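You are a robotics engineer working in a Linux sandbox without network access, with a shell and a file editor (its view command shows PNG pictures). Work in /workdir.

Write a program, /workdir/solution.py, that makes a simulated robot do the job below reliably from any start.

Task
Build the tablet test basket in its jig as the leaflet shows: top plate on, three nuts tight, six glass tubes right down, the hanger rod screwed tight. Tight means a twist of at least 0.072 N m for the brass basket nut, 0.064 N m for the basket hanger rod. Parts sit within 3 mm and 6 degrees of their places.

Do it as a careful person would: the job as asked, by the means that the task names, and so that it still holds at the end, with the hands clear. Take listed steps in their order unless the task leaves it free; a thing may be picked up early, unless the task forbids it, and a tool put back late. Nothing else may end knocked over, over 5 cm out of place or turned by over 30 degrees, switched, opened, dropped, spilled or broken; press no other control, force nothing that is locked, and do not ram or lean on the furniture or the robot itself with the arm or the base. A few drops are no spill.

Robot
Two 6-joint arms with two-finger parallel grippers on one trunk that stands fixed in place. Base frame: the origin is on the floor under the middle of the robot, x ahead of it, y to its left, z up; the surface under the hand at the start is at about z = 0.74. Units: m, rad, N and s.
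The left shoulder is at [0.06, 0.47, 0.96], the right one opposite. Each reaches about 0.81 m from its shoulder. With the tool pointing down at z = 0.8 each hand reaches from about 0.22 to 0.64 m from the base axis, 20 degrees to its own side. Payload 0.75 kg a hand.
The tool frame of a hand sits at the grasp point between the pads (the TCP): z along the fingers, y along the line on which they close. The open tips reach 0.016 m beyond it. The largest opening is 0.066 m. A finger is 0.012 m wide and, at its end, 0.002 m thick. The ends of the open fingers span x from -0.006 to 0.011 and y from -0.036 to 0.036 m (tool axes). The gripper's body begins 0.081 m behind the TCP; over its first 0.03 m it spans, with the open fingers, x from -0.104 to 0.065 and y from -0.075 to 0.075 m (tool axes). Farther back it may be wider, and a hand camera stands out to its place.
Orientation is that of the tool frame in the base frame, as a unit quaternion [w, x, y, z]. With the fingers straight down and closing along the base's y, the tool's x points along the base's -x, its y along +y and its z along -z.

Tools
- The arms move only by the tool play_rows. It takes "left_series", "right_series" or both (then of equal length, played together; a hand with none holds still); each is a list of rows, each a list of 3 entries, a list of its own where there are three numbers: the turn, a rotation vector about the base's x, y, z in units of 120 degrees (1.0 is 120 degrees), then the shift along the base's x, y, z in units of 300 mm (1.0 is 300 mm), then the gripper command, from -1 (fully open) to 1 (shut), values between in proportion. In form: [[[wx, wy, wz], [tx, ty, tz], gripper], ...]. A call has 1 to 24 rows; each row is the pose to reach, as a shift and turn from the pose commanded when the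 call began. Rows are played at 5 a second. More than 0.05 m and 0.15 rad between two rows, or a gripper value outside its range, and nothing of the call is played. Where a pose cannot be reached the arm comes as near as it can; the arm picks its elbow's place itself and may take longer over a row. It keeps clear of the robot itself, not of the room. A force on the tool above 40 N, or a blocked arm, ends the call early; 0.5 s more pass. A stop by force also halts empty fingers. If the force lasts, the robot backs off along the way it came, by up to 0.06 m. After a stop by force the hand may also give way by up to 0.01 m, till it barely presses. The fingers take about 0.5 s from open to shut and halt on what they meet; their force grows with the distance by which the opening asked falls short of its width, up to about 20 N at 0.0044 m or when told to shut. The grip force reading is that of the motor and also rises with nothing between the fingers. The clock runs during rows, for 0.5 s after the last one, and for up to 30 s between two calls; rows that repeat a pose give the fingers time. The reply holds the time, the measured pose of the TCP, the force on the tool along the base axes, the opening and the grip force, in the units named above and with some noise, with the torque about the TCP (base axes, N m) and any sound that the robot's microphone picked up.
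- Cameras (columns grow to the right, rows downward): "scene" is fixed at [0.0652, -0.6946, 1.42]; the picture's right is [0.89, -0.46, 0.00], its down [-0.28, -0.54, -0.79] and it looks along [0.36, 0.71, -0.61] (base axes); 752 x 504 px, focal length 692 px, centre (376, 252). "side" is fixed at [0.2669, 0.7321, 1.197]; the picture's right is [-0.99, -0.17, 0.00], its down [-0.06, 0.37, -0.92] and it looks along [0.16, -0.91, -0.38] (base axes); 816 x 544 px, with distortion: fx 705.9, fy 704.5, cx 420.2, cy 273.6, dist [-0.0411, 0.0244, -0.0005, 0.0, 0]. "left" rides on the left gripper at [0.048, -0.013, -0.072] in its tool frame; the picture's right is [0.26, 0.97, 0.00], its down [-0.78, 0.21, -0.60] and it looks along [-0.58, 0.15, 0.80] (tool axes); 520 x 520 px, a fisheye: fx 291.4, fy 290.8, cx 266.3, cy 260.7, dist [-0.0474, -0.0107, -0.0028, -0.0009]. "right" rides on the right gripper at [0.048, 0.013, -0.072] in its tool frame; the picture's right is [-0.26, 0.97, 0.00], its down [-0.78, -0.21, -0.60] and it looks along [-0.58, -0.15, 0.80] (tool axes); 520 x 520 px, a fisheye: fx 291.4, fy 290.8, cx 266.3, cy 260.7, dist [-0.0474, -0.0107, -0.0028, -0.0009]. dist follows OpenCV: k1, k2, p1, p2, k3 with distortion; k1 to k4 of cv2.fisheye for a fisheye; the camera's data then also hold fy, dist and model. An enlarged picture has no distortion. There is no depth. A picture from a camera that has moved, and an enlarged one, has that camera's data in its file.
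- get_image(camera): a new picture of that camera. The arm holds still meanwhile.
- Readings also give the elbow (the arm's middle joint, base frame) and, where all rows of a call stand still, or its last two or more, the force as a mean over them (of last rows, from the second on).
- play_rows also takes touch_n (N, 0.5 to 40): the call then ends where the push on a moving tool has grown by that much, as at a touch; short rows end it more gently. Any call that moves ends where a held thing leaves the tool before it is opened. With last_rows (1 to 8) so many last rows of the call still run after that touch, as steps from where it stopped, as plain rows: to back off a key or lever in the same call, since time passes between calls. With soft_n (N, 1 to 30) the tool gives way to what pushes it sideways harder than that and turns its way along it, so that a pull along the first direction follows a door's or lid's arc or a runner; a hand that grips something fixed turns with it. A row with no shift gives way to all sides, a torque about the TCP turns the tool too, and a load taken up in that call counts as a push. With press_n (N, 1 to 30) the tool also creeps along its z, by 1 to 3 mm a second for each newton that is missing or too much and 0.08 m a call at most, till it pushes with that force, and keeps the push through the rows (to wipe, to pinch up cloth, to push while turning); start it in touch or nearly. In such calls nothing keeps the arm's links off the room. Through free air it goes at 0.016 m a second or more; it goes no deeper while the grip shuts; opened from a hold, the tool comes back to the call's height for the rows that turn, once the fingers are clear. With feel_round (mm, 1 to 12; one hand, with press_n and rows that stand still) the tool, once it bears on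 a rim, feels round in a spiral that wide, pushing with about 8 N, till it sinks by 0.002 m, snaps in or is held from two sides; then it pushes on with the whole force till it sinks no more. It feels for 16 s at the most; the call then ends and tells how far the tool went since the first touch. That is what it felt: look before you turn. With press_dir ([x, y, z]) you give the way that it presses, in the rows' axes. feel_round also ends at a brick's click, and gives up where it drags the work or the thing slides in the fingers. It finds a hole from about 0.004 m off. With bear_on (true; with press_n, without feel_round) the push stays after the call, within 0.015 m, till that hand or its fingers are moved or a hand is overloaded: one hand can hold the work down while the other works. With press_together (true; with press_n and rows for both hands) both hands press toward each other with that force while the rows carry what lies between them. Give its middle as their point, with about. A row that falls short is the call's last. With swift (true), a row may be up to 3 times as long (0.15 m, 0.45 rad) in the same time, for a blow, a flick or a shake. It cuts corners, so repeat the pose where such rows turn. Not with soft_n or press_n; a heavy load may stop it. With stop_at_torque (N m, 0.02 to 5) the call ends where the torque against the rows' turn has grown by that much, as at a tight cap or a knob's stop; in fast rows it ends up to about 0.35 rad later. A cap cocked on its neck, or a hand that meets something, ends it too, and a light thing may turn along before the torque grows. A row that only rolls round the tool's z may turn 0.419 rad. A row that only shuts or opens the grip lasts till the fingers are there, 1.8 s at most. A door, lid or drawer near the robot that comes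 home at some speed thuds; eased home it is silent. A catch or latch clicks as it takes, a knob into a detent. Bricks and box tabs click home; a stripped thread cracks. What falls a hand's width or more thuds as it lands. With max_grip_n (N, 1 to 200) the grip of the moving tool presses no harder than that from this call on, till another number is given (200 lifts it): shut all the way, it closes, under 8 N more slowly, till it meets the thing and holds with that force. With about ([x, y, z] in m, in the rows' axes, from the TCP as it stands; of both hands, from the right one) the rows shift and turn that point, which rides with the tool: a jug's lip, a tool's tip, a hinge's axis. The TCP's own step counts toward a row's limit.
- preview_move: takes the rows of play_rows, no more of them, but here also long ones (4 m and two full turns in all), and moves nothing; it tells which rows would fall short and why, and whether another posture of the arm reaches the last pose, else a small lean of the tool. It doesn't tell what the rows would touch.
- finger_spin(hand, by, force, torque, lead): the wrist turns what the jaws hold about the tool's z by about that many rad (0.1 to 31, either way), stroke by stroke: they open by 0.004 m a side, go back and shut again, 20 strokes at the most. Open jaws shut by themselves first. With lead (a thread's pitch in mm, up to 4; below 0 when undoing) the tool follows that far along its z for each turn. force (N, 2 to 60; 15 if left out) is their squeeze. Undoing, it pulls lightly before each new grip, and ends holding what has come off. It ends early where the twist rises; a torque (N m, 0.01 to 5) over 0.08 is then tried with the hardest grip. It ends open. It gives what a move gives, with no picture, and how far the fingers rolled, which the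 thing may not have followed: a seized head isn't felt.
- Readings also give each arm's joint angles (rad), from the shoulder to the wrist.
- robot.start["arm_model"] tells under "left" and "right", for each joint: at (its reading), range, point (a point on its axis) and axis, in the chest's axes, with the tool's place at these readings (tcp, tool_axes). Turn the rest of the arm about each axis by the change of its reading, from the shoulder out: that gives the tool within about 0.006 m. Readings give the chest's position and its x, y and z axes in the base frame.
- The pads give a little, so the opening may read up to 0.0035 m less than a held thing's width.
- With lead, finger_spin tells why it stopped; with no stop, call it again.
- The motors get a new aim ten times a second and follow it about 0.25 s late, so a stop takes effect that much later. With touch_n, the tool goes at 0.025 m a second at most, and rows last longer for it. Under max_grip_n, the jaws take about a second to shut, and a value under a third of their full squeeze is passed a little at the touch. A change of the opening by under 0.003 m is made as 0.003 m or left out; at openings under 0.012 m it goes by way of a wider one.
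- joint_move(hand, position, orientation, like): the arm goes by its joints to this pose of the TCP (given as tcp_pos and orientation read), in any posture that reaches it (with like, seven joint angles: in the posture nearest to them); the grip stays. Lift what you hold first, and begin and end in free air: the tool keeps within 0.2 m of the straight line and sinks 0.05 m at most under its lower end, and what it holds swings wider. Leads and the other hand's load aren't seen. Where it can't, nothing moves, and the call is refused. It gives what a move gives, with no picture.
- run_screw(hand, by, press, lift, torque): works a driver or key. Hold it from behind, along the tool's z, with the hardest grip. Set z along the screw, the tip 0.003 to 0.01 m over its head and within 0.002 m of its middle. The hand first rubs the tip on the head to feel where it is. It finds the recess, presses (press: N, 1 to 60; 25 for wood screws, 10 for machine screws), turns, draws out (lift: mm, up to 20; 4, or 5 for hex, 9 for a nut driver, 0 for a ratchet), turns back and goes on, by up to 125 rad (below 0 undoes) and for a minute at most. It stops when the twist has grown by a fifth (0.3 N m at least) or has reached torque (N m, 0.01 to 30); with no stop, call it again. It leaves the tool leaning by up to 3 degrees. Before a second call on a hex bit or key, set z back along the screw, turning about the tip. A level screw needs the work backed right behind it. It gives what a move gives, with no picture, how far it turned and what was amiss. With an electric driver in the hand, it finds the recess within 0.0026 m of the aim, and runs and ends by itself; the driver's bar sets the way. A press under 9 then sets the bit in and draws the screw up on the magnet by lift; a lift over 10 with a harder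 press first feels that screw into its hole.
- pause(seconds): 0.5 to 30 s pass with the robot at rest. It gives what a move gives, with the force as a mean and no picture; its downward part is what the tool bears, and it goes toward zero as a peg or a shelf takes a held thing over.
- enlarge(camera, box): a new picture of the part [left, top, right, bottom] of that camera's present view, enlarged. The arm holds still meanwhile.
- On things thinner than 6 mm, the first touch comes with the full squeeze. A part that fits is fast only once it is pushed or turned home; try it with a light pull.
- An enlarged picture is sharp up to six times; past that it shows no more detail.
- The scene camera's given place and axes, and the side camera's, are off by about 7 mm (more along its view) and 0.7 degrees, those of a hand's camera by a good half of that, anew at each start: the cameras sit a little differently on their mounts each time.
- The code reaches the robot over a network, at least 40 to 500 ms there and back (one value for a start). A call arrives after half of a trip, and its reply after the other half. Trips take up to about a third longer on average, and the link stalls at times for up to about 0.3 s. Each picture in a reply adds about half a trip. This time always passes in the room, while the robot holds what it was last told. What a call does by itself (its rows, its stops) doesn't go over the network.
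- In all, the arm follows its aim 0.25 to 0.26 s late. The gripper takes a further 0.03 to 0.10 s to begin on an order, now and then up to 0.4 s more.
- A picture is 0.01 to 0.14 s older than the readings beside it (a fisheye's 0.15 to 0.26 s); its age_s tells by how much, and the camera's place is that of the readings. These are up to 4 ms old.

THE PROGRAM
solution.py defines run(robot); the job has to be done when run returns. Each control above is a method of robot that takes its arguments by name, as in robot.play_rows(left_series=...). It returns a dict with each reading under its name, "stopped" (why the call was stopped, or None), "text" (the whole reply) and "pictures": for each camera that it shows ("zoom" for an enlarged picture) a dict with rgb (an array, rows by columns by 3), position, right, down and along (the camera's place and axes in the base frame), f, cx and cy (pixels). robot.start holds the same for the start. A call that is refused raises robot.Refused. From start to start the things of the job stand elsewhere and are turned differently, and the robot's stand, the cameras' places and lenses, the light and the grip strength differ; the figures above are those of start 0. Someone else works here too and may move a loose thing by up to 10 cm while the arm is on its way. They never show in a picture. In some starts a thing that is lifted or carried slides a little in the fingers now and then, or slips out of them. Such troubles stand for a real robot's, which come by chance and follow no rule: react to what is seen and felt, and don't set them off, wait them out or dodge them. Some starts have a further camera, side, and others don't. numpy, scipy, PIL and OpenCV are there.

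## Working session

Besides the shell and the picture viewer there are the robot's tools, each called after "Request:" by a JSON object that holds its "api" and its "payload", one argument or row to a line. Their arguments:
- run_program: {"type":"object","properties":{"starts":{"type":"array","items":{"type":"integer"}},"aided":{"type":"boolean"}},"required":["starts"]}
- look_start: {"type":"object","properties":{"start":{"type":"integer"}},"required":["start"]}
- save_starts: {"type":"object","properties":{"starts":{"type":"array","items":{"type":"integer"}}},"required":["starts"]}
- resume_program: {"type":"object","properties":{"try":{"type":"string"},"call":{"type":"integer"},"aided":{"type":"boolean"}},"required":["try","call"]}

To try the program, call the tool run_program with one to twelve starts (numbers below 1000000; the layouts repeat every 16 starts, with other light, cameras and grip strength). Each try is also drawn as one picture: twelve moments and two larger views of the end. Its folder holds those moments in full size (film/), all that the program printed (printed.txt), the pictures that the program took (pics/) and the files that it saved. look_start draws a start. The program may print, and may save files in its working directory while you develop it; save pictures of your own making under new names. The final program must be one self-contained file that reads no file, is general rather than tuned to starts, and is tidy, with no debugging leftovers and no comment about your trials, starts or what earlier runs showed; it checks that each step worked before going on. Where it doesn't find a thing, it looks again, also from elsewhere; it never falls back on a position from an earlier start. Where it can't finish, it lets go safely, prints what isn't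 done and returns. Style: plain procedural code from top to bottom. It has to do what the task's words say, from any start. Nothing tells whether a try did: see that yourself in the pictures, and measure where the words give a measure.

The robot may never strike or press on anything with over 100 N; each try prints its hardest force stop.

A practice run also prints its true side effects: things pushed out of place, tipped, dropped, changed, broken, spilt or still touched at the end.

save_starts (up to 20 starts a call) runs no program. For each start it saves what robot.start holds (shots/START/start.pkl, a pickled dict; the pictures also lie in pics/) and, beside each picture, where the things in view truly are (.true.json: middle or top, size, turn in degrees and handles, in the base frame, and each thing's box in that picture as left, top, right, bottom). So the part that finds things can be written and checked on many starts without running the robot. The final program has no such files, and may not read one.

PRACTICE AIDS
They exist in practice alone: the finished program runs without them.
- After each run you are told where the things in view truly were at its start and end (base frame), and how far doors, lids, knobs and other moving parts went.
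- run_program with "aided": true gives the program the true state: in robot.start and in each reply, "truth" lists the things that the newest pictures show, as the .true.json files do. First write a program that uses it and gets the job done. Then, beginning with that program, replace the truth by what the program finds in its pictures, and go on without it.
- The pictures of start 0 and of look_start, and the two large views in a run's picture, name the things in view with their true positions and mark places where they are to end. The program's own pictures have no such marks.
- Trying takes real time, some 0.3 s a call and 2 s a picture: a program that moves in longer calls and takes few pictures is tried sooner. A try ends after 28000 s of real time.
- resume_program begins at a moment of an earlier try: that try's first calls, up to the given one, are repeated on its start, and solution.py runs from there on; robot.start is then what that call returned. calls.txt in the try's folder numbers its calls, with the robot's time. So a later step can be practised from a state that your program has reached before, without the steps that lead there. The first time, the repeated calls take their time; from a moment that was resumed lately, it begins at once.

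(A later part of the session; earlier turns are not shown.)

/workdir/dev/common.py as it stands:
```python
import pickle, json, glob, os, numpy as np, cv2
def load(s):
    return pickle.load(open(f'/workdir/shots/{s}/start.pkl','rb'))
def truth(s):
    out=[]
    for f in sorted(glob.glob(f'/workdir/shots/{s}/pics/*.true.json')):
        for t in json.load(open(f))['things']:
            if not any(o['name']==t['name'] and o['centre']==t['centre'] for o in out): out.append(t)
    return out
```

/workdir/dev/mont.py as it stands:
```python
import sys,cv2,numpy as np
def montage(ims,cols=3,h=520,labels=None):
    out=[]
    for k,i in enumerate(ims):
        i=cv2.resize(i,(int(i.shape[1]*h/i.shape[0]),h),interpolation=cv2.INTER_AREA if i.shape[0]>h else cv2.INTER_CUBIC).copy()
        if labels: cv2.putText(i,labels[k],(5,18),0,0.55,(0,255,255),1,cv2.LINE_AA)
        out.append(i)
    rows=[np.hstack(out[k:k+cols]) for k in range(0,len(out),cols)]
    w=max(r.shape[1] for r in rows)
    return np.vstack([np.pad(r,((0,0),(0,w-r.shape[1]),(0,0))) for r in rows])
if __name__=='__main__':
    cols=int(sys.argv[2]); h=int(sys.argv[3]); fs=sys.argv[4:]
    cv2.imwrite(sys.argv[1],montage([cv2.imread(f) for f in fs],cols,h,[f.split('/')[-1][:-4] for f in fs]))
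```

```bash
cd /workdir/src; cat h_screw.py i_run.py; cat /tmp/sub.py; cat ../dev/build.py ../dev/tr.py ../dev/sab2.py
```

```text
# ---------------------------------------------------------------- screwing

PITCH = 0.0007
TWIST = 0.1
STROKE_SPARE = 0.008
BEAR_DOWN = 0.0015


def plan_strokes(job, thing):
    """The arm, tilt and range of spins with which the thing is best screwed down, or None."""
    costs = grasp_costs(job, thing, 0.015, STROKE_SPARE)
    step, best = SPINS[1], (np.inf, None)
    for arm, tilt in np.ndindex(costs.shape[:2]):
        joints = np.array([joints_for(job["arms"][arm], hold_on(thing, spin, TILTS[tilt])) for spin in SPINS])
        flips = np.abs(joints - np.roll(joints, 1, 0)).max(1) > 0.45
        for first in range(len(SPINS)):
            for count in range(3, 28):
                span = np.arange(first, first + count + 1) % len(SPINS)
                if costs[arm, tilt, span].max() == np.inf or flips[span[1:]].any():
                    break
                cost = 14 / (count * step) + 0.4 * costs[arm, tilt, span].max()
                if cost < best[0]:
                    best = (cost, (job["arms"][arm], TILTS[tilt], (first + count) * step, first * step))
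    return best[1]


def sweep(arm, thing, tilt, start, end, step):
    """The commands that carry the fingers round the thing from one (spin, height) to another."""
    count = int(abs(end[0] - start[0]) / step) + 1
    tools = [hold_on(moved([thing], shift(z=z))[0], spin, tilt) for spin, z in np.linspace(start, end, count + 1)[1:]]
    return commands_for(arm, [joints_for(arm, tool) for tool in tools])


def regrip(arm, thing, tilt, start, end):
    """Open, swing to the other spin and shut. True if the fingers are then on the thing."""
    wide = grip_for(GRIP_WIDTH[thing["kind"]] + STROKE_SPARE)
    *swinging, resting = sweep(arm, thing, tilt, start, end, 0.41 / (1 + 1.5 * abs(np.sin(tilt))))
    steps = [(command, wide) for command in [arm["command"], *swinging, swinging[-1], resting]] + [(resting, 1)]
    return play(arm, steps, swift=True) and abs(arm["width"] - GRIP_WIDTH[thing["kind"]]) < 0.004


def turn(arm, thing, tilt, start, end, step):
    """Turn the gripped thing. Returns the spin that the fingers got to, and whether the twist stopped them."""
    steps = [(command, 1) for command in sweep(arm, thing, tilt, start, end, step)[:-1]]
    free = play(arm, steps, swift=step > 0.12, stop_at_torque=TWIST)
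    now = heading((inverse(thing["pose"]) @ located(arm))[:3, 1]) - np.pi / 2
    between_ends = (start[0] + end[0]) / 2
    return between_ends + wrap(now - between_ends), not free and "torque" in arm["stopped"]


def run_down(arm, thing, tilt, first, last, height):
    """Turn stroke by stroke, from first to last spin. Returns the height at which the twist stopped two strokes, or None."""
    spin, stops = (first + last) / 2, 0
    for _ in range(int(60 / (first - last)) + 6):
        start = (first + last) / 2 if stops else first
        if not regrip(arm, thing, tilt, (spin, height), (start, height)):
            return None
        step = (0.3 if height > 0.0012 and not stops else 0.2) / (1 + 1.5 * abs(np.sin(tilt)))
        sunk = max(height - PITCH * (start - last) / (2 * np.pi), 0)
        spin, stopped = turn(arm, thing, tilt, (start, height - BEAR_DOWN), (last, sunk - BEAR_DOWN), step)
        height = max(height - PITCH * (start - spin) / (2 * np.pi), 0)
        stops += stopped
        if stops == 2:
            return height
    return None


def screw_down(job, thing):
    """Screw a part that sits on its thread down till it is tight. One that is gone is struck from the basket."""
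    kind = thing["kind"]
    job["basket"] = without(job["basket"], thing)
    seat = min(open_seats(job, kind), key=lambda seat: length(seat[:3, 3] - thing["pose"][:3, 3]))
    seated = {"kind": kind, "pose": pose(None, seat[:3, 3])}
    height, strokes, stopped_at = thing["pose"][2, 3] - seat[2, 3], plan_strokes(job, seated), None
    if strokes is None:
        job["basket"].append(thing)
        return False
    arm, tilt, first, last = strokes
    grip = shift(z=height) @ hold_on(seated, (first + last) / 2, tilt)
    with_it = {**job, "basket": job["basket"] + [thing]}
    make_way(with_it, arm)
    travel(with_it, arm, shift(z=0.02) @ grip, GRIP_WIDTH[kind] + STROKE_SPARE)
    move = basket_move(job, basket_views(job, arm, thing), seat, [thing])
    if move is not None:
        off = shift(*(apply(move, seat[:3, 3]) - seat[:3, 3]))
        if glide(arm, off @ grip):
            stopped_at = run_down(arm, moved([seated], off)[0], tilt, first, last, height)
    let_go(arm, GRIP_WIDTH[kind] + STROKE_SPARE)
    sits = inspect(job, arm, seated)
    if sits is None:
        job["unsure"].append({"kind": kind, "pose": thing["pose"]})
        return False
    height = np.clip(sits[2, 3] - seat[2, 3], 0, THREAD[kind])
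    tight = stopped_at is not None and min(height, (height + stopped_at) / 2) < 0.0015
    job["basket"].append({**moved([seated], shift(z=0 if tight else height))[0], "tight": tight})
    return tight


# ---------------------------------------------------------------- the job

def prepare(job):
    """Find the jig, calibrate both arms on it and list the loose parts."""
    for arm in job["arms"]:
        jump(arm, backward(arm["hand"], resting_place(arm)))
    for arm in job["arms"]:
        if not calibrate_arm(job, arm):
            return False
        if arm is job["arms"][0]:
            anchor_room(job, arm)
            go_high(arm, resting_place(arm))
    survey(job)
    return True


def free_hand(job, arm):
    """After a setback: set down what the hand still holds, and lift it clear."""
    if arm["held"] and still_held(arm):
        thing = in_hand(arm)
        laid = shift(z=RADIUS[thing["kind"]]) @ lying(heading(thing["pose"][:, 2])) @ shift(z=-LENGTH[thing["kind"]] / 2)
        places = [spot @ (np.eye(4) if upright(thing) and thing["kind"] != "rod" else laid) @ pose(rot_z(spin))
                  for spot in resting_spots(job, max(LENGTH[thing["kind"]] / 2, RADIUS[thing["kind"]])) for spin in SPINS]
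        costs = [posture_cost(arm, tool_for(arm, place), HOVER) + 4 * tool_for(arm, place)[2, 2] for place in places]
        if places and set_down(job, arm, places[int(np.argmin(costs))]):
            return
    let_go(arm, min(arm["width"] + 0.008, FULL_OPENING))


def carry_out(job, plan):
    """Make a planned move. False if the table has to be looked at again."""
    arm, outcome = plan["arm"], take_hold(job, plan)
    if outcome == "replan":
        return True
    if outcome == "held" and plan.get("slide"):
        job["slid"] += (plan["goal"] - plan["thing"]["pose"])[:3, 3] * [1, 1, 0]
        leave_on_table(job, arm, plan["goal"])
        return False
    if outcome == "held" and lift(job, arm) and (insert(job, plan) if plan["final"] else set_down(job, arm, plan["goal"])):
        return True
    free_hand(job, arm)
    return False


def finished(job, kind):
    return sum(kind not in THREAD or thing.get("tight", False) for thing in fitted(job, kind))


def fit_all(job, kind):
    """Fit all parts of this kind. After a setback the table is looked over again."""
    setbacks = 0
    for _ in range(8 * NEEDED[kind] + 10):
        if finished(job, kind) == NEEDED[kind] or setbacks > 5:
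            break
        slack = [thing for thing in fitted(job, kind) if kind in THREAD and not thing.get("tight")]
        if slack:
            setbacks += not screw_down(job, slack[0])
            continue
        plan = plan_move(job, "tube", shut_in_later(job)) if kind == "plate" else None
        plan = plan or plan_move(job, kind, loose(job, kind)) or plan_clearing(job, kind)
        if plan is None or not carry_out(job, plan):
            setbacks += 1
            survey(job)
    return finished(job, kind) == NEEDED[kind]


def run(robot):
    job = {"arms": [new_arm(robot, hand) for hand in HANDS], "basket": [], "loose": [], "unsure": [],
           "surveys": 0, "slid": np.zeros(3), "free": np.zeros(MAP_SIZE[::-1], np.float32)}
    if not prepare(job):
        print("Not done: the jig was not found, so nothing was fitted.")
        return
    done = all(fit_all(job, kind) for kind in NEEDED)
    make_way(job, None)
    lacking = ["%d %s" % (count - finished(job, kind), kind) for kind, count in NEEDED.items() if finished(job, kind) < count]
    print("The basket is built." if done else "Not done. Not fitted or not tight: " + ", ".join(lacking))
def sub(f,a,b,n=1):
    f='/workdir/src/'+f; s=open(f).read(); assert s.count(a)==n,(f,a,s.count(a)); open(f,'w').write(s.replace(a,b))
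def cut(f,a,b):
    s=open('/workdir/src/'+f).read(); i=s.index(a); return s[i:s.index(b,i)]
import sys,glob
src=''.join(open(f).read() for f in sorted(glob.glob('/workdir/src/*.py')))
if len(sys.argv)>1:
    src=src.replace('\ndef run(robot):','\ndef real_run(robot):')+open('/workdir/dev/wrap.py').read()+'\n'+''.join(open('/workdir/dev/'+f).read() for f in sys.argv[1:])
open('/workdir/solution.py','w').write(src); compile(src,'solution','exec'); print(src.count('\n'),'lines')
# tracing of the main functions
def _trace(name, after=None, before=None):
    f = globals()[name]
    def g(*a, **k):
        if before: before(*a, **k)
        r = f(*a, **k)
        if after: after(r, *a, **k)
        return r
    globals()[name] = g
def tell_plan(p, job, kind, things=True):
    if not things: return
    if p is None: say("PLAN", kind, "NONE"); return
    say("PLAN", kind, p["arm"]["hand"], "slide" if p.get("slide") else "final" if p["final"] else "relay" if p["goal"][2, 2] > 0.9 else "lay", "tilt %.0f cost %.1f" % (np.degrees(p["tilt"]), p["cost"]), "from", np.round(middle(p["thing"]) * 1e3), "to", np.round(p["goal"][:3, 3] * 1e3), "grip %.0f" % (grip_height(p["version"]) * 1e3))
def near_truth(kind, at=None):
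    name = {"nut": "nut", "rod": "hanger rod", "tube": "glass", "plate": "top plate"}[kind]
    T = [t for t in DEV["last"].get("truth", DEV.get("truth", [])) if name in t["name"]]
    if at is not None: T = sorted(T, key=lambda t: length(np.array(t["centre"]) - at))[:1]
    return [(t["centre"], t["yaw"], t["tilt"]) for t in T]
def shares(k):
    return ["%.2f" % l[3][2] for l in DEV["log"][-8:] if l[1] == "match"][-k:]
def checkpoint(job, *a):
    DEV["job"] = job
    if DEV["log"] and [l for l in DEV["log"] if l[1] in ("play_rows", "enlarge", "joint_move")]: save(job)
_trace("plan_move", tell_plan); _trace("plan_clearing", tell_plan)
_trace("prepare", before=lambda job: DEV.update(job=job))
_trace("carry_out", lambda r, job, plan: say("move_one", r), checkpoint)
_trace("screw_down", lambda r, job, thing: say("screw_down", r, near_truth(thing["kind"], middle(thing))), checkpoint)
_trace("find_again", lambda r, job, arm, thing: say("  find_again", None if r is None else six(r @ inverse(thing["pose"]), middle(thing)), shares(1)))
_trace("take_hold", lambda r, job, plan: say("  fetch", r, "w %.1f" % (plan["arm"]["width"] * 1e3), "g", DEV["last"][plan["arm"]["hand"] + "_grasp_force"], "F", plan["arm"]["force"]))
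_trace("measure_held", lambda r, job, arm, view: say("    held", r, six(inverse(DEV["old"]) @ arm["held"]["pose"]), shares(2)), lambda job, arm, view: DEV.update(old=arm["held"]["pose"]))
_trace("sight_seat", lambda r, job, arm, seat: say("    seat", None if r is None else (six(inverse(seat) @ r), "part", six(inverse(r) @ in_hand(arm)["pose"])), shares(1)))
_trace("lower", lambda r, arm, seat, height, *a: status(arm, "    lower %.1f" % (height * 1e3), seat))
_trace("settle", lambda r, arm, tool, point, *a: say("    settle", r, (apply(located(arm), point) - apply(tool, point)) * 1e3))
_trace("pass_snag", lambda r, arm, seat, height: say("    snag %.0f" % (height * 1e3), r))
_trace("enter", lambda r, job, arm, *a: say("  enter", r, near_truth(arm["held"]["kind"], middle(in_hand(arm)))))
_trace("leave_on_table", lambda r, job, arm, place: say("  left", middle(job["loose"][-1]) * 1e3, near_truth(job["loose"][-1]["kind"], middle(job["loose"][-1]))))
_trace("inspect", lambda r, job, arm, thing: say("  inspect", None if r is None else six(inverse(thing["pose"]) @ r), shares(3), near_truth(thing["kind"], middle(thing))))
_trace("plan_strokes", lambda r, *a: say("STROKES", r and (r[0]["hand"], np.degrees(r[1:]))))
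_trace("free_hand", before=lambda job, arm: say("  free_hand", arm["held"] and arm["held"]["kind"], "w %.1f" % (arm["width"] * 1e3)))
def _tell_stroke(r, arm, thing, tilt, start, end, *a):
    off = (apply(located(arm), PAD) - apply(hold_on(moved([thing], shift(z=end[1]))[0], r[0] if a else end[0], tilt), PAD)) * 1e3
    say("    turn" if a else "    regrip", (round(start[0] - r[0], 2), r[1]) if a else r, "h %.1f" % (end[1] * 1e3), off, "w %.1f" % (arm["width"] * 1e3), "F", arm["force"], "Mz %.2f roll %.2f" % (arm["torque"][2], arm["torque"] @ located(arm)[:3, 2]), near_truth(thing["kind"], middle(thing)) if a else "")
_trace("regrip", _tell_stroke); _trace("turn", _tell_stroke)
_trace("calibrate_arm", lambda r, job, arm: say("calibrated", arm["hand"], r, len(arm["fixes"])))
# practice only: let parts go on purpose on their way, to exercise the recovery
_travel, _follow2 = travel, follow
def travel(job, arm, goal, opening=None):
    if arm["held"] and arm.get("fresh"):
        arm["fresh"] = False; kind = arm["held"]["kind"]
        DEV.setdefault("lifts", {}); DEV["lifts"][kind] = DEV["lifts"].get(kind, 0) + 1
        DEV["cut"] = DEV["drops"].get((kind, DEV["lifts"][kind]))
    return _travel(job, arm, goal, opening)
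def follow(arm, path, grip=None):
    cut = DEV.pop("cut", None)
    if cut is None: return _follow2(arm, path, grip)
    _follow2(arm, path[:max(int(len(path) * cut), 1)], grip)
    kind = arm["held"]["kind"]; at = middle(in_hand(arm))
    set_fingers(arm, GRIP_WIDTH[kind] + 0.006); arm["robot"].pause(seconds=1.0); set_fingers(arm, 0)
    say("SABOTAGE dropped", kind, "from", at * 1e3, near_truth(kind, at))
    return False
_take_hold = take_hold
def take_hold(job, plan):
    plan["arm"]["fresh"] = True
    return _take_hold(job, plan)
def main(robot):
    rng = np.random.default_rng(int(robot.start["left_tcp_pos"][0] * 1e4))
    pool = [("plate", 1), ("nut", int(rng.integers(1, 4))), ("nut", int(rng.integers(1, 4))), ("tube", int(rng.integers(1, 4))), ("tube", int(rng.integers(4, 7))), ("rod", 1)]
    DEV["drops"] = {pool[i]: float(rng.uniform(0.15, 0.6)) for i in rng.choice(6, 3, replace=False)}
    say("drops", DEV["drops"])
    real_run(robot)
```

```bash
cd /workdir/runs; ls; cat ../dev/wrap.py | head -70; grep -h -E "PLAN rod.*(relay|lay)" 02[3-7]*/dev.txt 02[3-7]*/*/dev.txt 2>/dev/null | head; grep -h -i -E "stopped|STOP" 02[4-7]*/dev.txt 02[4-7]*/*/dev.txt 2>/dev/null | sed -E 's/[0-9.]+/N/g' | sort | uniq -c | sort -rn | head -20
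```

```text
002_start0
003_start0
004_start0
005_start12
005_start5
005_start7
006_start5
007_start1
007_start11
007_start4
007_start7
008_start0
008_start1
008_start4
008_start5
009_start5
010_start5
011_start5
012_start0
012_start1
012_start10
012_start13
012_start6
012_start9
013_start0
013_start1
013_start5
014_start5
015_start5
016_start5
017_start5
018_start5
019_start12
019_start13
019_start3
019_start5
019_start6
019_start7
020_start3
020_start7
021_start3
022_start0
022_start1
022_start10
022_start14
022_start2
022_start4
022_start9
023_start16
023_start17
023_start18
023_start24
023_start25
023_start26
023_start27
023_start31
024_start13
024_start16
024_start18
024_start19
024_start21
024_start22
024_start24
024_start25
024_start30
024_start31
026_start32
026_start33
026_start35
026_start36
026_start37
026_start38
026_start39
026_start41
026_start42
026_start43
026_start44
026_start48
027_start49
027_start50
027_start51
027_start52
027_start53
027_start54
027_start55
027_start56
027_start57
027_start61
027_start62
027_start63


# ================= development wrapper =================
import pickle, time, os, traceback
np.set_printoptions(precision=2, suppress=True, linewidth=200)
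DEV = {"n": 0, "log": [], "views": [], "time": 0, "verbose": False, "last": None}
def brief(r):
    return " / ".join(l for l in r["text"].split("\n") if l.strip() and not l.startswith(("left_", "right_", "chest", "time")))[:500]
class Proxy:
    def __init__(self, robot):
        self._r = robot; self.start = robot.start; self.Refused = robot.Refused; DEV["last"] = robot.start
    def __getattr__(self, name):
        f = getattr(self._r, name)
        def call(**kw):
            try:
                r = f(**kw)
            except self.Refused as e:
                say("  ! REFUSED", name, e); raise
            DEV["n"] += 1; DEV["time"] = r.get("time", DEV["time"])
            if "left_tcp_pos" in r: DEV["last"] = r
            if r.get("truth"): DEV["truth"] = r["truth"]
            small = {k: v for k, v in r.items() if k != "pictures"}
            DEV["log"].append((DEV["n"], name, {k: v for k, v in kw.items() if not k.endswith("series")}, small))
            t = r.get("text", "").lower()
            if r.get("stopped") or "out of reach" in t or name == "finger_spin" or "feel_round" in kw or "sound" in t or "heard" in t:
                say("  !", name, r.get("stopped") or brief(r))
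            return r
        return call
def say(*a):
    with open("dev.txt", "a") as f: print("[%d %.0fs cpu%.0f]" % (DEV["n"], DEV["time"], time.process_time()), *a, file=f)
_snap = snap
def snap(arm, box, *a):
    v = _snap(arm, box, *a); v["n"] = DEV["n"]; v["side"] = len(v["image"])
    DEV["views"].append({**{k: x for k, x in v.items() if k not in ("image", "slopes", "clear")}, "mount": arm["mount"], "hand": arm["hand"], "tag": DEV.get("tag"),
                         "held": arm["held"] and dict(arm["held"]), "tool": located(arm), "things": [dict(t) for t in DEV["job"]["basket"] + DEV["job"]["loose"]] if "job" in DEV else []})
    return v
def six(T, at=None):
    p = T[:3, 3] if at is None else apply(T, at) - at
    return np.r_[p * 1e3, np.degrees(rotvec(T))]
_add_fix = add_fix
def add_fix(job, arm, view, seen):
    if DEV["verbose"]: say(arm["hand"], "fix", len(arm["fixes"]), six(inverse(job["basket"][0]["pose"]) @ seen))
    _add_fix(job, arm, view, seen)
_follow = follow
def follow(arm, path, *a, **k):
    ok = _follow(arm, path, *a, **k)
    DEV["log"].append((DEV["n"], "follow", arm["hand"], (path[-1], arm["q"].copy(), arm["command"].copy(), None, len(path), arm["held"] is not None)))
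    return ok
_match = match
def match(views, things, others, spread, reach, pivot=None):
    move, share = _match(views, things, others, spread, reach, pivot)
    if DEV["verbose"]:
        p = things[0]["pose"] if pivot is None else pivot
        say("    match", things[0]["kind"], len(things), "share %.2f" % share, six(move, p[:3, 3]))
    if len(views) <= 2: DEV["log"].append((DEV["n"], "match", [v.get("n") for v in views], (moved(things, move), [dict(o) for o in others], share)))
    return move, share
_survey = survey
def survey(job):
    v, DEV["verbose"] = DEV["verbose"], False
    ok = _survey(job); DEV["verbose"] = v; ok = [t["kind"][0] for t in job["basket"]]
    say("survey", ok, " ".join("%s(%.0f,%.0f%s)" % (t["kind"], *(middle(t)[:2] * 1e3), "" if upright(t) else ",lying") for t in job["loose"]))
    return ok
def strip(job):
    return {**job, "arms": [{**a, "robot": None} for a in job["arms"]]}
def save(job, name="", extra=None):
    pickle.dump((DEV["n"], strip(job), extra), open("job_%d.pkl" % DEV["n"], "wb")); say("SAVED", name)
def restore(robot, run, n):
    DEV["n"], job, extra = pickle.load(open("/workdir/runs/%s/job_%d.pkl" % (run, n), "rb"))
    for a in job["arms"]:
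        a["robot"] = robot
    202 [N Ns cpuN]   ! play_rows stopped in row N (left hand): the torque grew by the amount asked; the commanded pose is now the measured one
     42 [N Ns cpuN]   ! play_rows stopped in row N (right hand): the torque grew by the amount asked; the commanded pose is now the measured one
      4 [N Ns cpuN]   ! play_rows stopped in row N (left hand): the held thing left the tool; the commanded pose is now the measured one
```

```bash
cd /workdir/dev; cat p1.py p5.py lib.py; cat f3.py; ls
```

```text
exec(open('lib.py').read())
# planner check on true layouts
def fake(s):
    jigc=[t for t in common.truth(s) if t['name']=='basket frame'][0]['centre']; jig={'kind':'jig','pose':shift(jigc[0],jigc[1],0.756)}
    loose=[]
    for k,c,tilt,yaw in true_things(s,jig):
        if k=='stand': continue
        if tilt<10: P=pose(rot_z(np.radians(yaw+90)),c)
        else: P=shift(*c)@lying(np.radians({0:-179,2:0,4:0,10:90,14:0,1:72,9:-90}[s] if s in(1,9) else yaw+90),np.radians(90-tilt))
        loose.append({'kind':k,'pose':P@shift(z=-LENGTH[k]/2)})
    free=np.ones(MAP_SIZE[::-1],np.uint8)
    def box(c,hx,hy,yaw): cv2.fillConvexPoly(free,np.round((np.array([c[:2]+rot_z(yaw)[:2,:2]@[a*hx,b*hy] for a,b in((1,1),(1,-1),(-1,-1),(-1,1))])-MAP_LOW)/MAP_STEP).astype(int),0)
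    box(np.array(jigc),0.064,0.064,0); box(np.array(jigc),0.012,0.09,0); box(np.array([0.17,0]),0.04,1,0)
    for t in common.truth(s):
        if 'board' in t['name']: box(np.array(t['centre']),0.08,0.058,np.radians(t['yaw']))
        if 'stand' in t['name']: box(np.array(t['centre']),0.026,0.026,0)
    return {'arms':[{'hand':h,'error':np.zeros(15)} for h in HANDS],'basket':[jig],'loose':loose,'slid':np.zeros(3),'free':cv2.distanceTransform(free,cv2.DIST_L2,5)*MAP_STEP}
if __name__=='__main__':
  for s in map(int,sys.argv[1:]):
    job=fake(s); out=[]; t=time.time()
    def do(p,kind):
        out.append('%s%s%s t%d c%.0f%s'%(kind[0],'' if p['final'] else '~',p['arm']['hand'][0].upper(),round(np.degrees(p['tilt'])),p['cost'],'' if p['final'] else ' (%.2f,%.2f)'%(*p['goal'][:2,3],)+('' if p['goal'][2,2]>0.9 else 'g%.0f'%(1e3*grip_height(p['version'])))))
        job['loose']=[x for x in job['loose'] if x is not p['thing']]
        job['basket' if p['final'] else 'loose'].append({'kind':kind,'pose':p['goal']})
    sh=shut_in_later(job); out.append("shut %d"%len(sh))
    if sh:
        p=plan_move(job,'tube',sh)
        if p: do(p,'tube')
        else: out.append('early NONE')
    for kind,n in NEEDED.items():
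        while len(fitted(job,kind))<n:
            p=plan_move(job,kind,loose(job,kind))
            if p is None:
                p=plan_clearing(job,kind)
                if p is None: out.append(kind+':NONE'); break
                job['slid']+=(p['goal']-p['thing']['pose'])[:3,3]*p['slide']; do(p,p['thing']['kind'])
            else: do(p,kind)
            if len(out)>25: break
    print(s,'%.0fs'%(time.time()-t),' | '.join(out),flush=True)
exec(open('lib.py').read())
# planner check on made-up layouts of the same kind
def layout(seed):
    rng=np.random.default_rng(seed)
    while True:
        jig=np.array([rng.choice([.392,.442,.442,.492,.492]),rng.choice([-.07,-.02,.03,.08,.08,.13,.13,.18])])
        T=[]; U=rng.uniform
        def reach(p): return min(length(p-shoulder(h)[:2]) for h in HANDS)<0.64 and p[0]>0.26 and p[0]<0.645
        def put(kind,xr,yr,r,**k):
            for _ in range(200):
                p=jig+np.array([U(*xr),U(*yr)])/1e3
                if reach(p) and length(np.maximum(abs(p-jig)-0.062,0))>r+0.012 and all(length(p-t['p'])>r+t['r']+0.018 for t in T if t['kind']!='board') and all(length(np.maximum(abs(rot_z(-t['yaw'])[:2,:2]@(p-t['p']))-[.08,.058],0))>r+0.003 for t in T if t['kind']=='board'):
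                    T.append({'kind':kind,'p':p,'r':r,'yaw':U(-np.pi,np.pi),**k}); return True
        B=jig+np.array([U(-150,25),U(-252,-180)])/1e3; by=np.radians(U(-108,-60)); T.append({'kind':'board','p':B,'yaw':by,'r':0})
        n=rng.integers(1,5)
        for i in rng.choice(6,n,replace=False): T.append({'kind':'tube','p':B+rot_z(by)[:2,:2]@[(i%3-1)*.052,(i//3-.5)*.06],'r':.0124,'z':.008,'yaw':0})
        ok=all(reach(t['p']) for t in T)
        ok=ok and put('plate',(-142,-62),(90,235),.049) and put('rod',(45,160),(45,215),.026,z=.005)
        ok=ok and all(put('nut',(-110,130),(30,375),.008) for _ in range(3))
        fall=rng.random()<0.5
        ok=ok and all(put('tube',(-197,155),(-350,-10),.0124) for _ in range(6-n-fall))
        ok=ok and (not fall or put('tube',(-170,100),(-350,-50),.028,lying=True))
        if ok: return jig,T
def fake(seed):
    jigc,T=layout(seed); jig={'kind':'jig','pose':shift(*jigc,0.756)}; loose=[]
    for t in T:
        if t['kind']=='board': continue
        P=shift(*t['p'],TABLE+.0124)@lying(t['yaw'])@shift(z=-TUBE_TOP/2) if t.get('lying') else pose(rot_z(t['yaw']),[*t['p'],TABLE+t.get('z',0)])
        loose.append({'kind':t['kind'],'pose':P})
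    job={'arms':[{'hand':h,'error':np.zeros(15)} for h in HANDS],'basket':[jig],'loose':loose,'slid':np.zeros(3),'T':T}
    remap(job); return job
def remap(job):
    free=np.ones(MAP_SIZE[::-1],np.uint8); jigc=job['basket'][0]['pose'][:2,3]
    def box(c,hx,hy,yaw): cv2.fillConvexPoly(free,np.round((np.array([c[:2]+rot_z(yaw)[:2,:2]@[a*hx,b*hy] for a,b in((1,1),(1,-1),(-1,-1),(-1,1))])-MAP_LOW)/MAP_STEP).astype(int),0)
    box(jigc,0.064,0.064,0); box(jigc,0.012,0.09,0); box(np.array([0.17,0]),0.04,1,0)
    for t in job['T']:
        if t['kind']=='board': box(t['p'],0.08,0.058,t['yaw'])
        if t['kind']=='rod': cv2.circle(free,np.round((t['p']+job['slid'][:2]-MAP_LOW)/MAP_STEP).astype(int).tolist(),int(.027/MAP_STEP),0,-1)
    job['free']=cv2.distanceTransform(free,cv2.DIST_L2,5)*MAP_STEP
def next_move(job,kind):
    plan = plan_move(job, "tube", shut_in_later(job)) if kind == "plate" else None
    return plan or plan_move(job, kind, loose(job, kind)) or plan_clearing(job, kind)
if 'choose_move' in globals(): next_move=choose_move
def simulate(s):
    job=fake(s); out=[]; t=time.time(); bad=None
    for kind,n in NEEDED.items():
        while len(fitted(job,kind))<n and not bad:
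            p=next_move(job,kind)
            if p is None or len(out)>30: bad=kind; break
            k=p['thing']['kind']
            out.append('%s%s%s%d c%.0f%s'%(k[0],'' if p['final'] else '~',p['arm']['hand'][0].upper(),round(np.degrees(p['tilt'])),p['cost'],'S' if p.get('slide') else ''))
            job['loose']=[x for x in job['loose'] if x is not p['thing']]
            if p['final'] and k in THREAD and plan_strokes(job,{'kind':k,'pose':pose(None,p['goal'][:3,3])}) is None: bad='strokes '+k
            job['basket' if p['final'] else 'loose'].append({'kind':k,'pose':p['goal']})
            if p.get('slide'): job['slid']+=(p['goal']-p['thing']['pose'])[:3,3]*[1,1,0]; remap(job)
    print(s,'FAIL '+bad if bad else 'ok',job['basket'][0]['pose'][:2,3],'%.0fs'%(time.time()-t),' '.join(out),flush=True)
    if bad: pickle.dump(job,open('/tmp/p5_%d.pkl'%s,'wb'))
if __name__=='__main__':
    for s in (range(*map(int,sys.argv[1].split(':'))) if ':' in sys.argv[1] else map(int,sys.argv[1:])): simulate(s)
import glob,pickle,time,sys,json
exec(''.join(open(f).read() for f in sorted(glob.glob('/workdir/src/*.py'))))
from mont import montage
import common
np.set_printoptions(precision=2,suppress=True,linewidth=200)
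def six(T,at=None):
    p=T[:3,3] if at is None else apply(T,at)-at
    return np.r_[p*1e3,np.degrees(rotvec(T))]
def prep(rgb,side=None): return cv2.GaussianBlur(cv2.resize(np.sqrt(rgb.astype(np.float32)/255),(side or len(rgb),)*2,interpolation=cv2.INTER_AREA),(0,0),0.7)
def views_of(run):
    log,views=pickle.load(open(f'/workdir/runs/{run}/log.pkl','rb'))
    fs=sorted(glob.glob(f'/workdir/runs/{run}/pics/*_zoom.png'),key=lambda f:int(f.split('/')[-1].split('_')[0]))
    for v,f in zip(views[::-1],fs[::-1]): v['file']=f
    return log,views
def load_view(v):
    v={**v,'image':prep(cv2.imread(v['file'])[:,:,::-1],v.get('side')),'slopes':{}}

    v['clear']=clear_of_fingers(v,v['mount'],v['image'].shape[:2]); return v
def true_things(s,jig):
    T=common.truth(s%16); F=[t for t in T if t['name']=='basket frame'][0]['centre']; M=jig['pose']@shift(-F[0],-F[1],-0.756)
    K={'basket top plate':'plate','glass basket tube':'tube','brass basket nut':'nut','basket hanger rod':'rod','hanger stand':'stand'}
    return [(K[t['name']],apply(M,t['centre']),t['tilt'],t['yaw']) for t in T if t['name'] in K]
def job_of(run,name): return pickle.load(open(f'/workdir/runs/{run}/job_{name}.pkl','rb'))[1]
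def draw(view,edges=None,k=2,im=None,col=(0,0,255),r=18):
    if im is None: im=cv2.resize((255*np.clip(view['image'][:,:,::-1],0,1)**1.5).astype('uint8'),None,fx=k,fy=k,interpolation=cv2.INTER_CUBIC)
    if edges is not None and len(edges):
        for p in pixels(view,edges[:,0]):
            if np.abs(p).max()<5000: cv2.circle(im,(int(((p[0]+0.5)*k-0.5)*16),int(((p[1]+0.5)*k-0.5)*16)),r,col,-1,cv2.LINE_AA,4)
    return im
exec(open('lib.py').read())
run=sys.argv[1]; log,views=views_of(run); a,b=int(sys.argv[2]),int(sys.argv[3])
V=[load_view(v) for v in views if a<v['n']<=b][-36:]; basket=[t for t in V[0]['things'] if length(t['pose'][:2,3]-V[0]['things'][0]['pose'][:2,3])<0.05]
_c=confirm
def confirm(*a):
    r=_c(*a); print('  ',a[1],np.round(a[2][:3,3]*1e3),np.round(middle(r[0])*1e3),'tilt %.0f share %.2f'%(np.degrees(np.arccos(r[0]['pose'][2,2])),r[1])); return r
want={k:0 for k in NEEDED}; want[sys.argv[4]]=int(sys.argv[5])
print(len(V)); find_parts(V,want,basket)
a.png
an1.py
an2.py
an3.py
an4.py
an5.py
an6.py
ar.py
ar2.py
ar3.py
b.png
b1.py
b2.py
b3.py
build.py
c.png
common.py
d.png
e1.py
e2.py
ex1.py
ex2.py
ex3.py
f1.py
f2.py
f3.py
f4.py
f5.py
f6.py
f7.py
f8.py
f9.py
fin.pkl
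fr.py
full.py
g1.py
g2.py
g3.py
h1.py
k0.py
kin.py
l1.py
l2.py
l3.py
l4.py
l5.py
l6.py
l7.py
l8.py
lib.py
m.png
m1.py
m12.png
m2.png
m5.png
m7.png
mont.py
n1.py
n2.py
n3.py
n4.py
n5.py
o1.py
o2.py
o3.py
o4.py
o5.py
o6.py
o7.py
ov.py
p1.py
p2.py
p3.py
p4.py
p5.py
p6.py
poses.pkl
q1.py
q2.py
r1.py
r2.py
r3.py
s1.py
sab.py
sab2.py
scenes0.png
scenes1.png
scenes2.png
scenes3.png
sm.py
t.py
t1.py
tr.py
v0.py
v1.py
wrap.py
x0.py
x1.py
```

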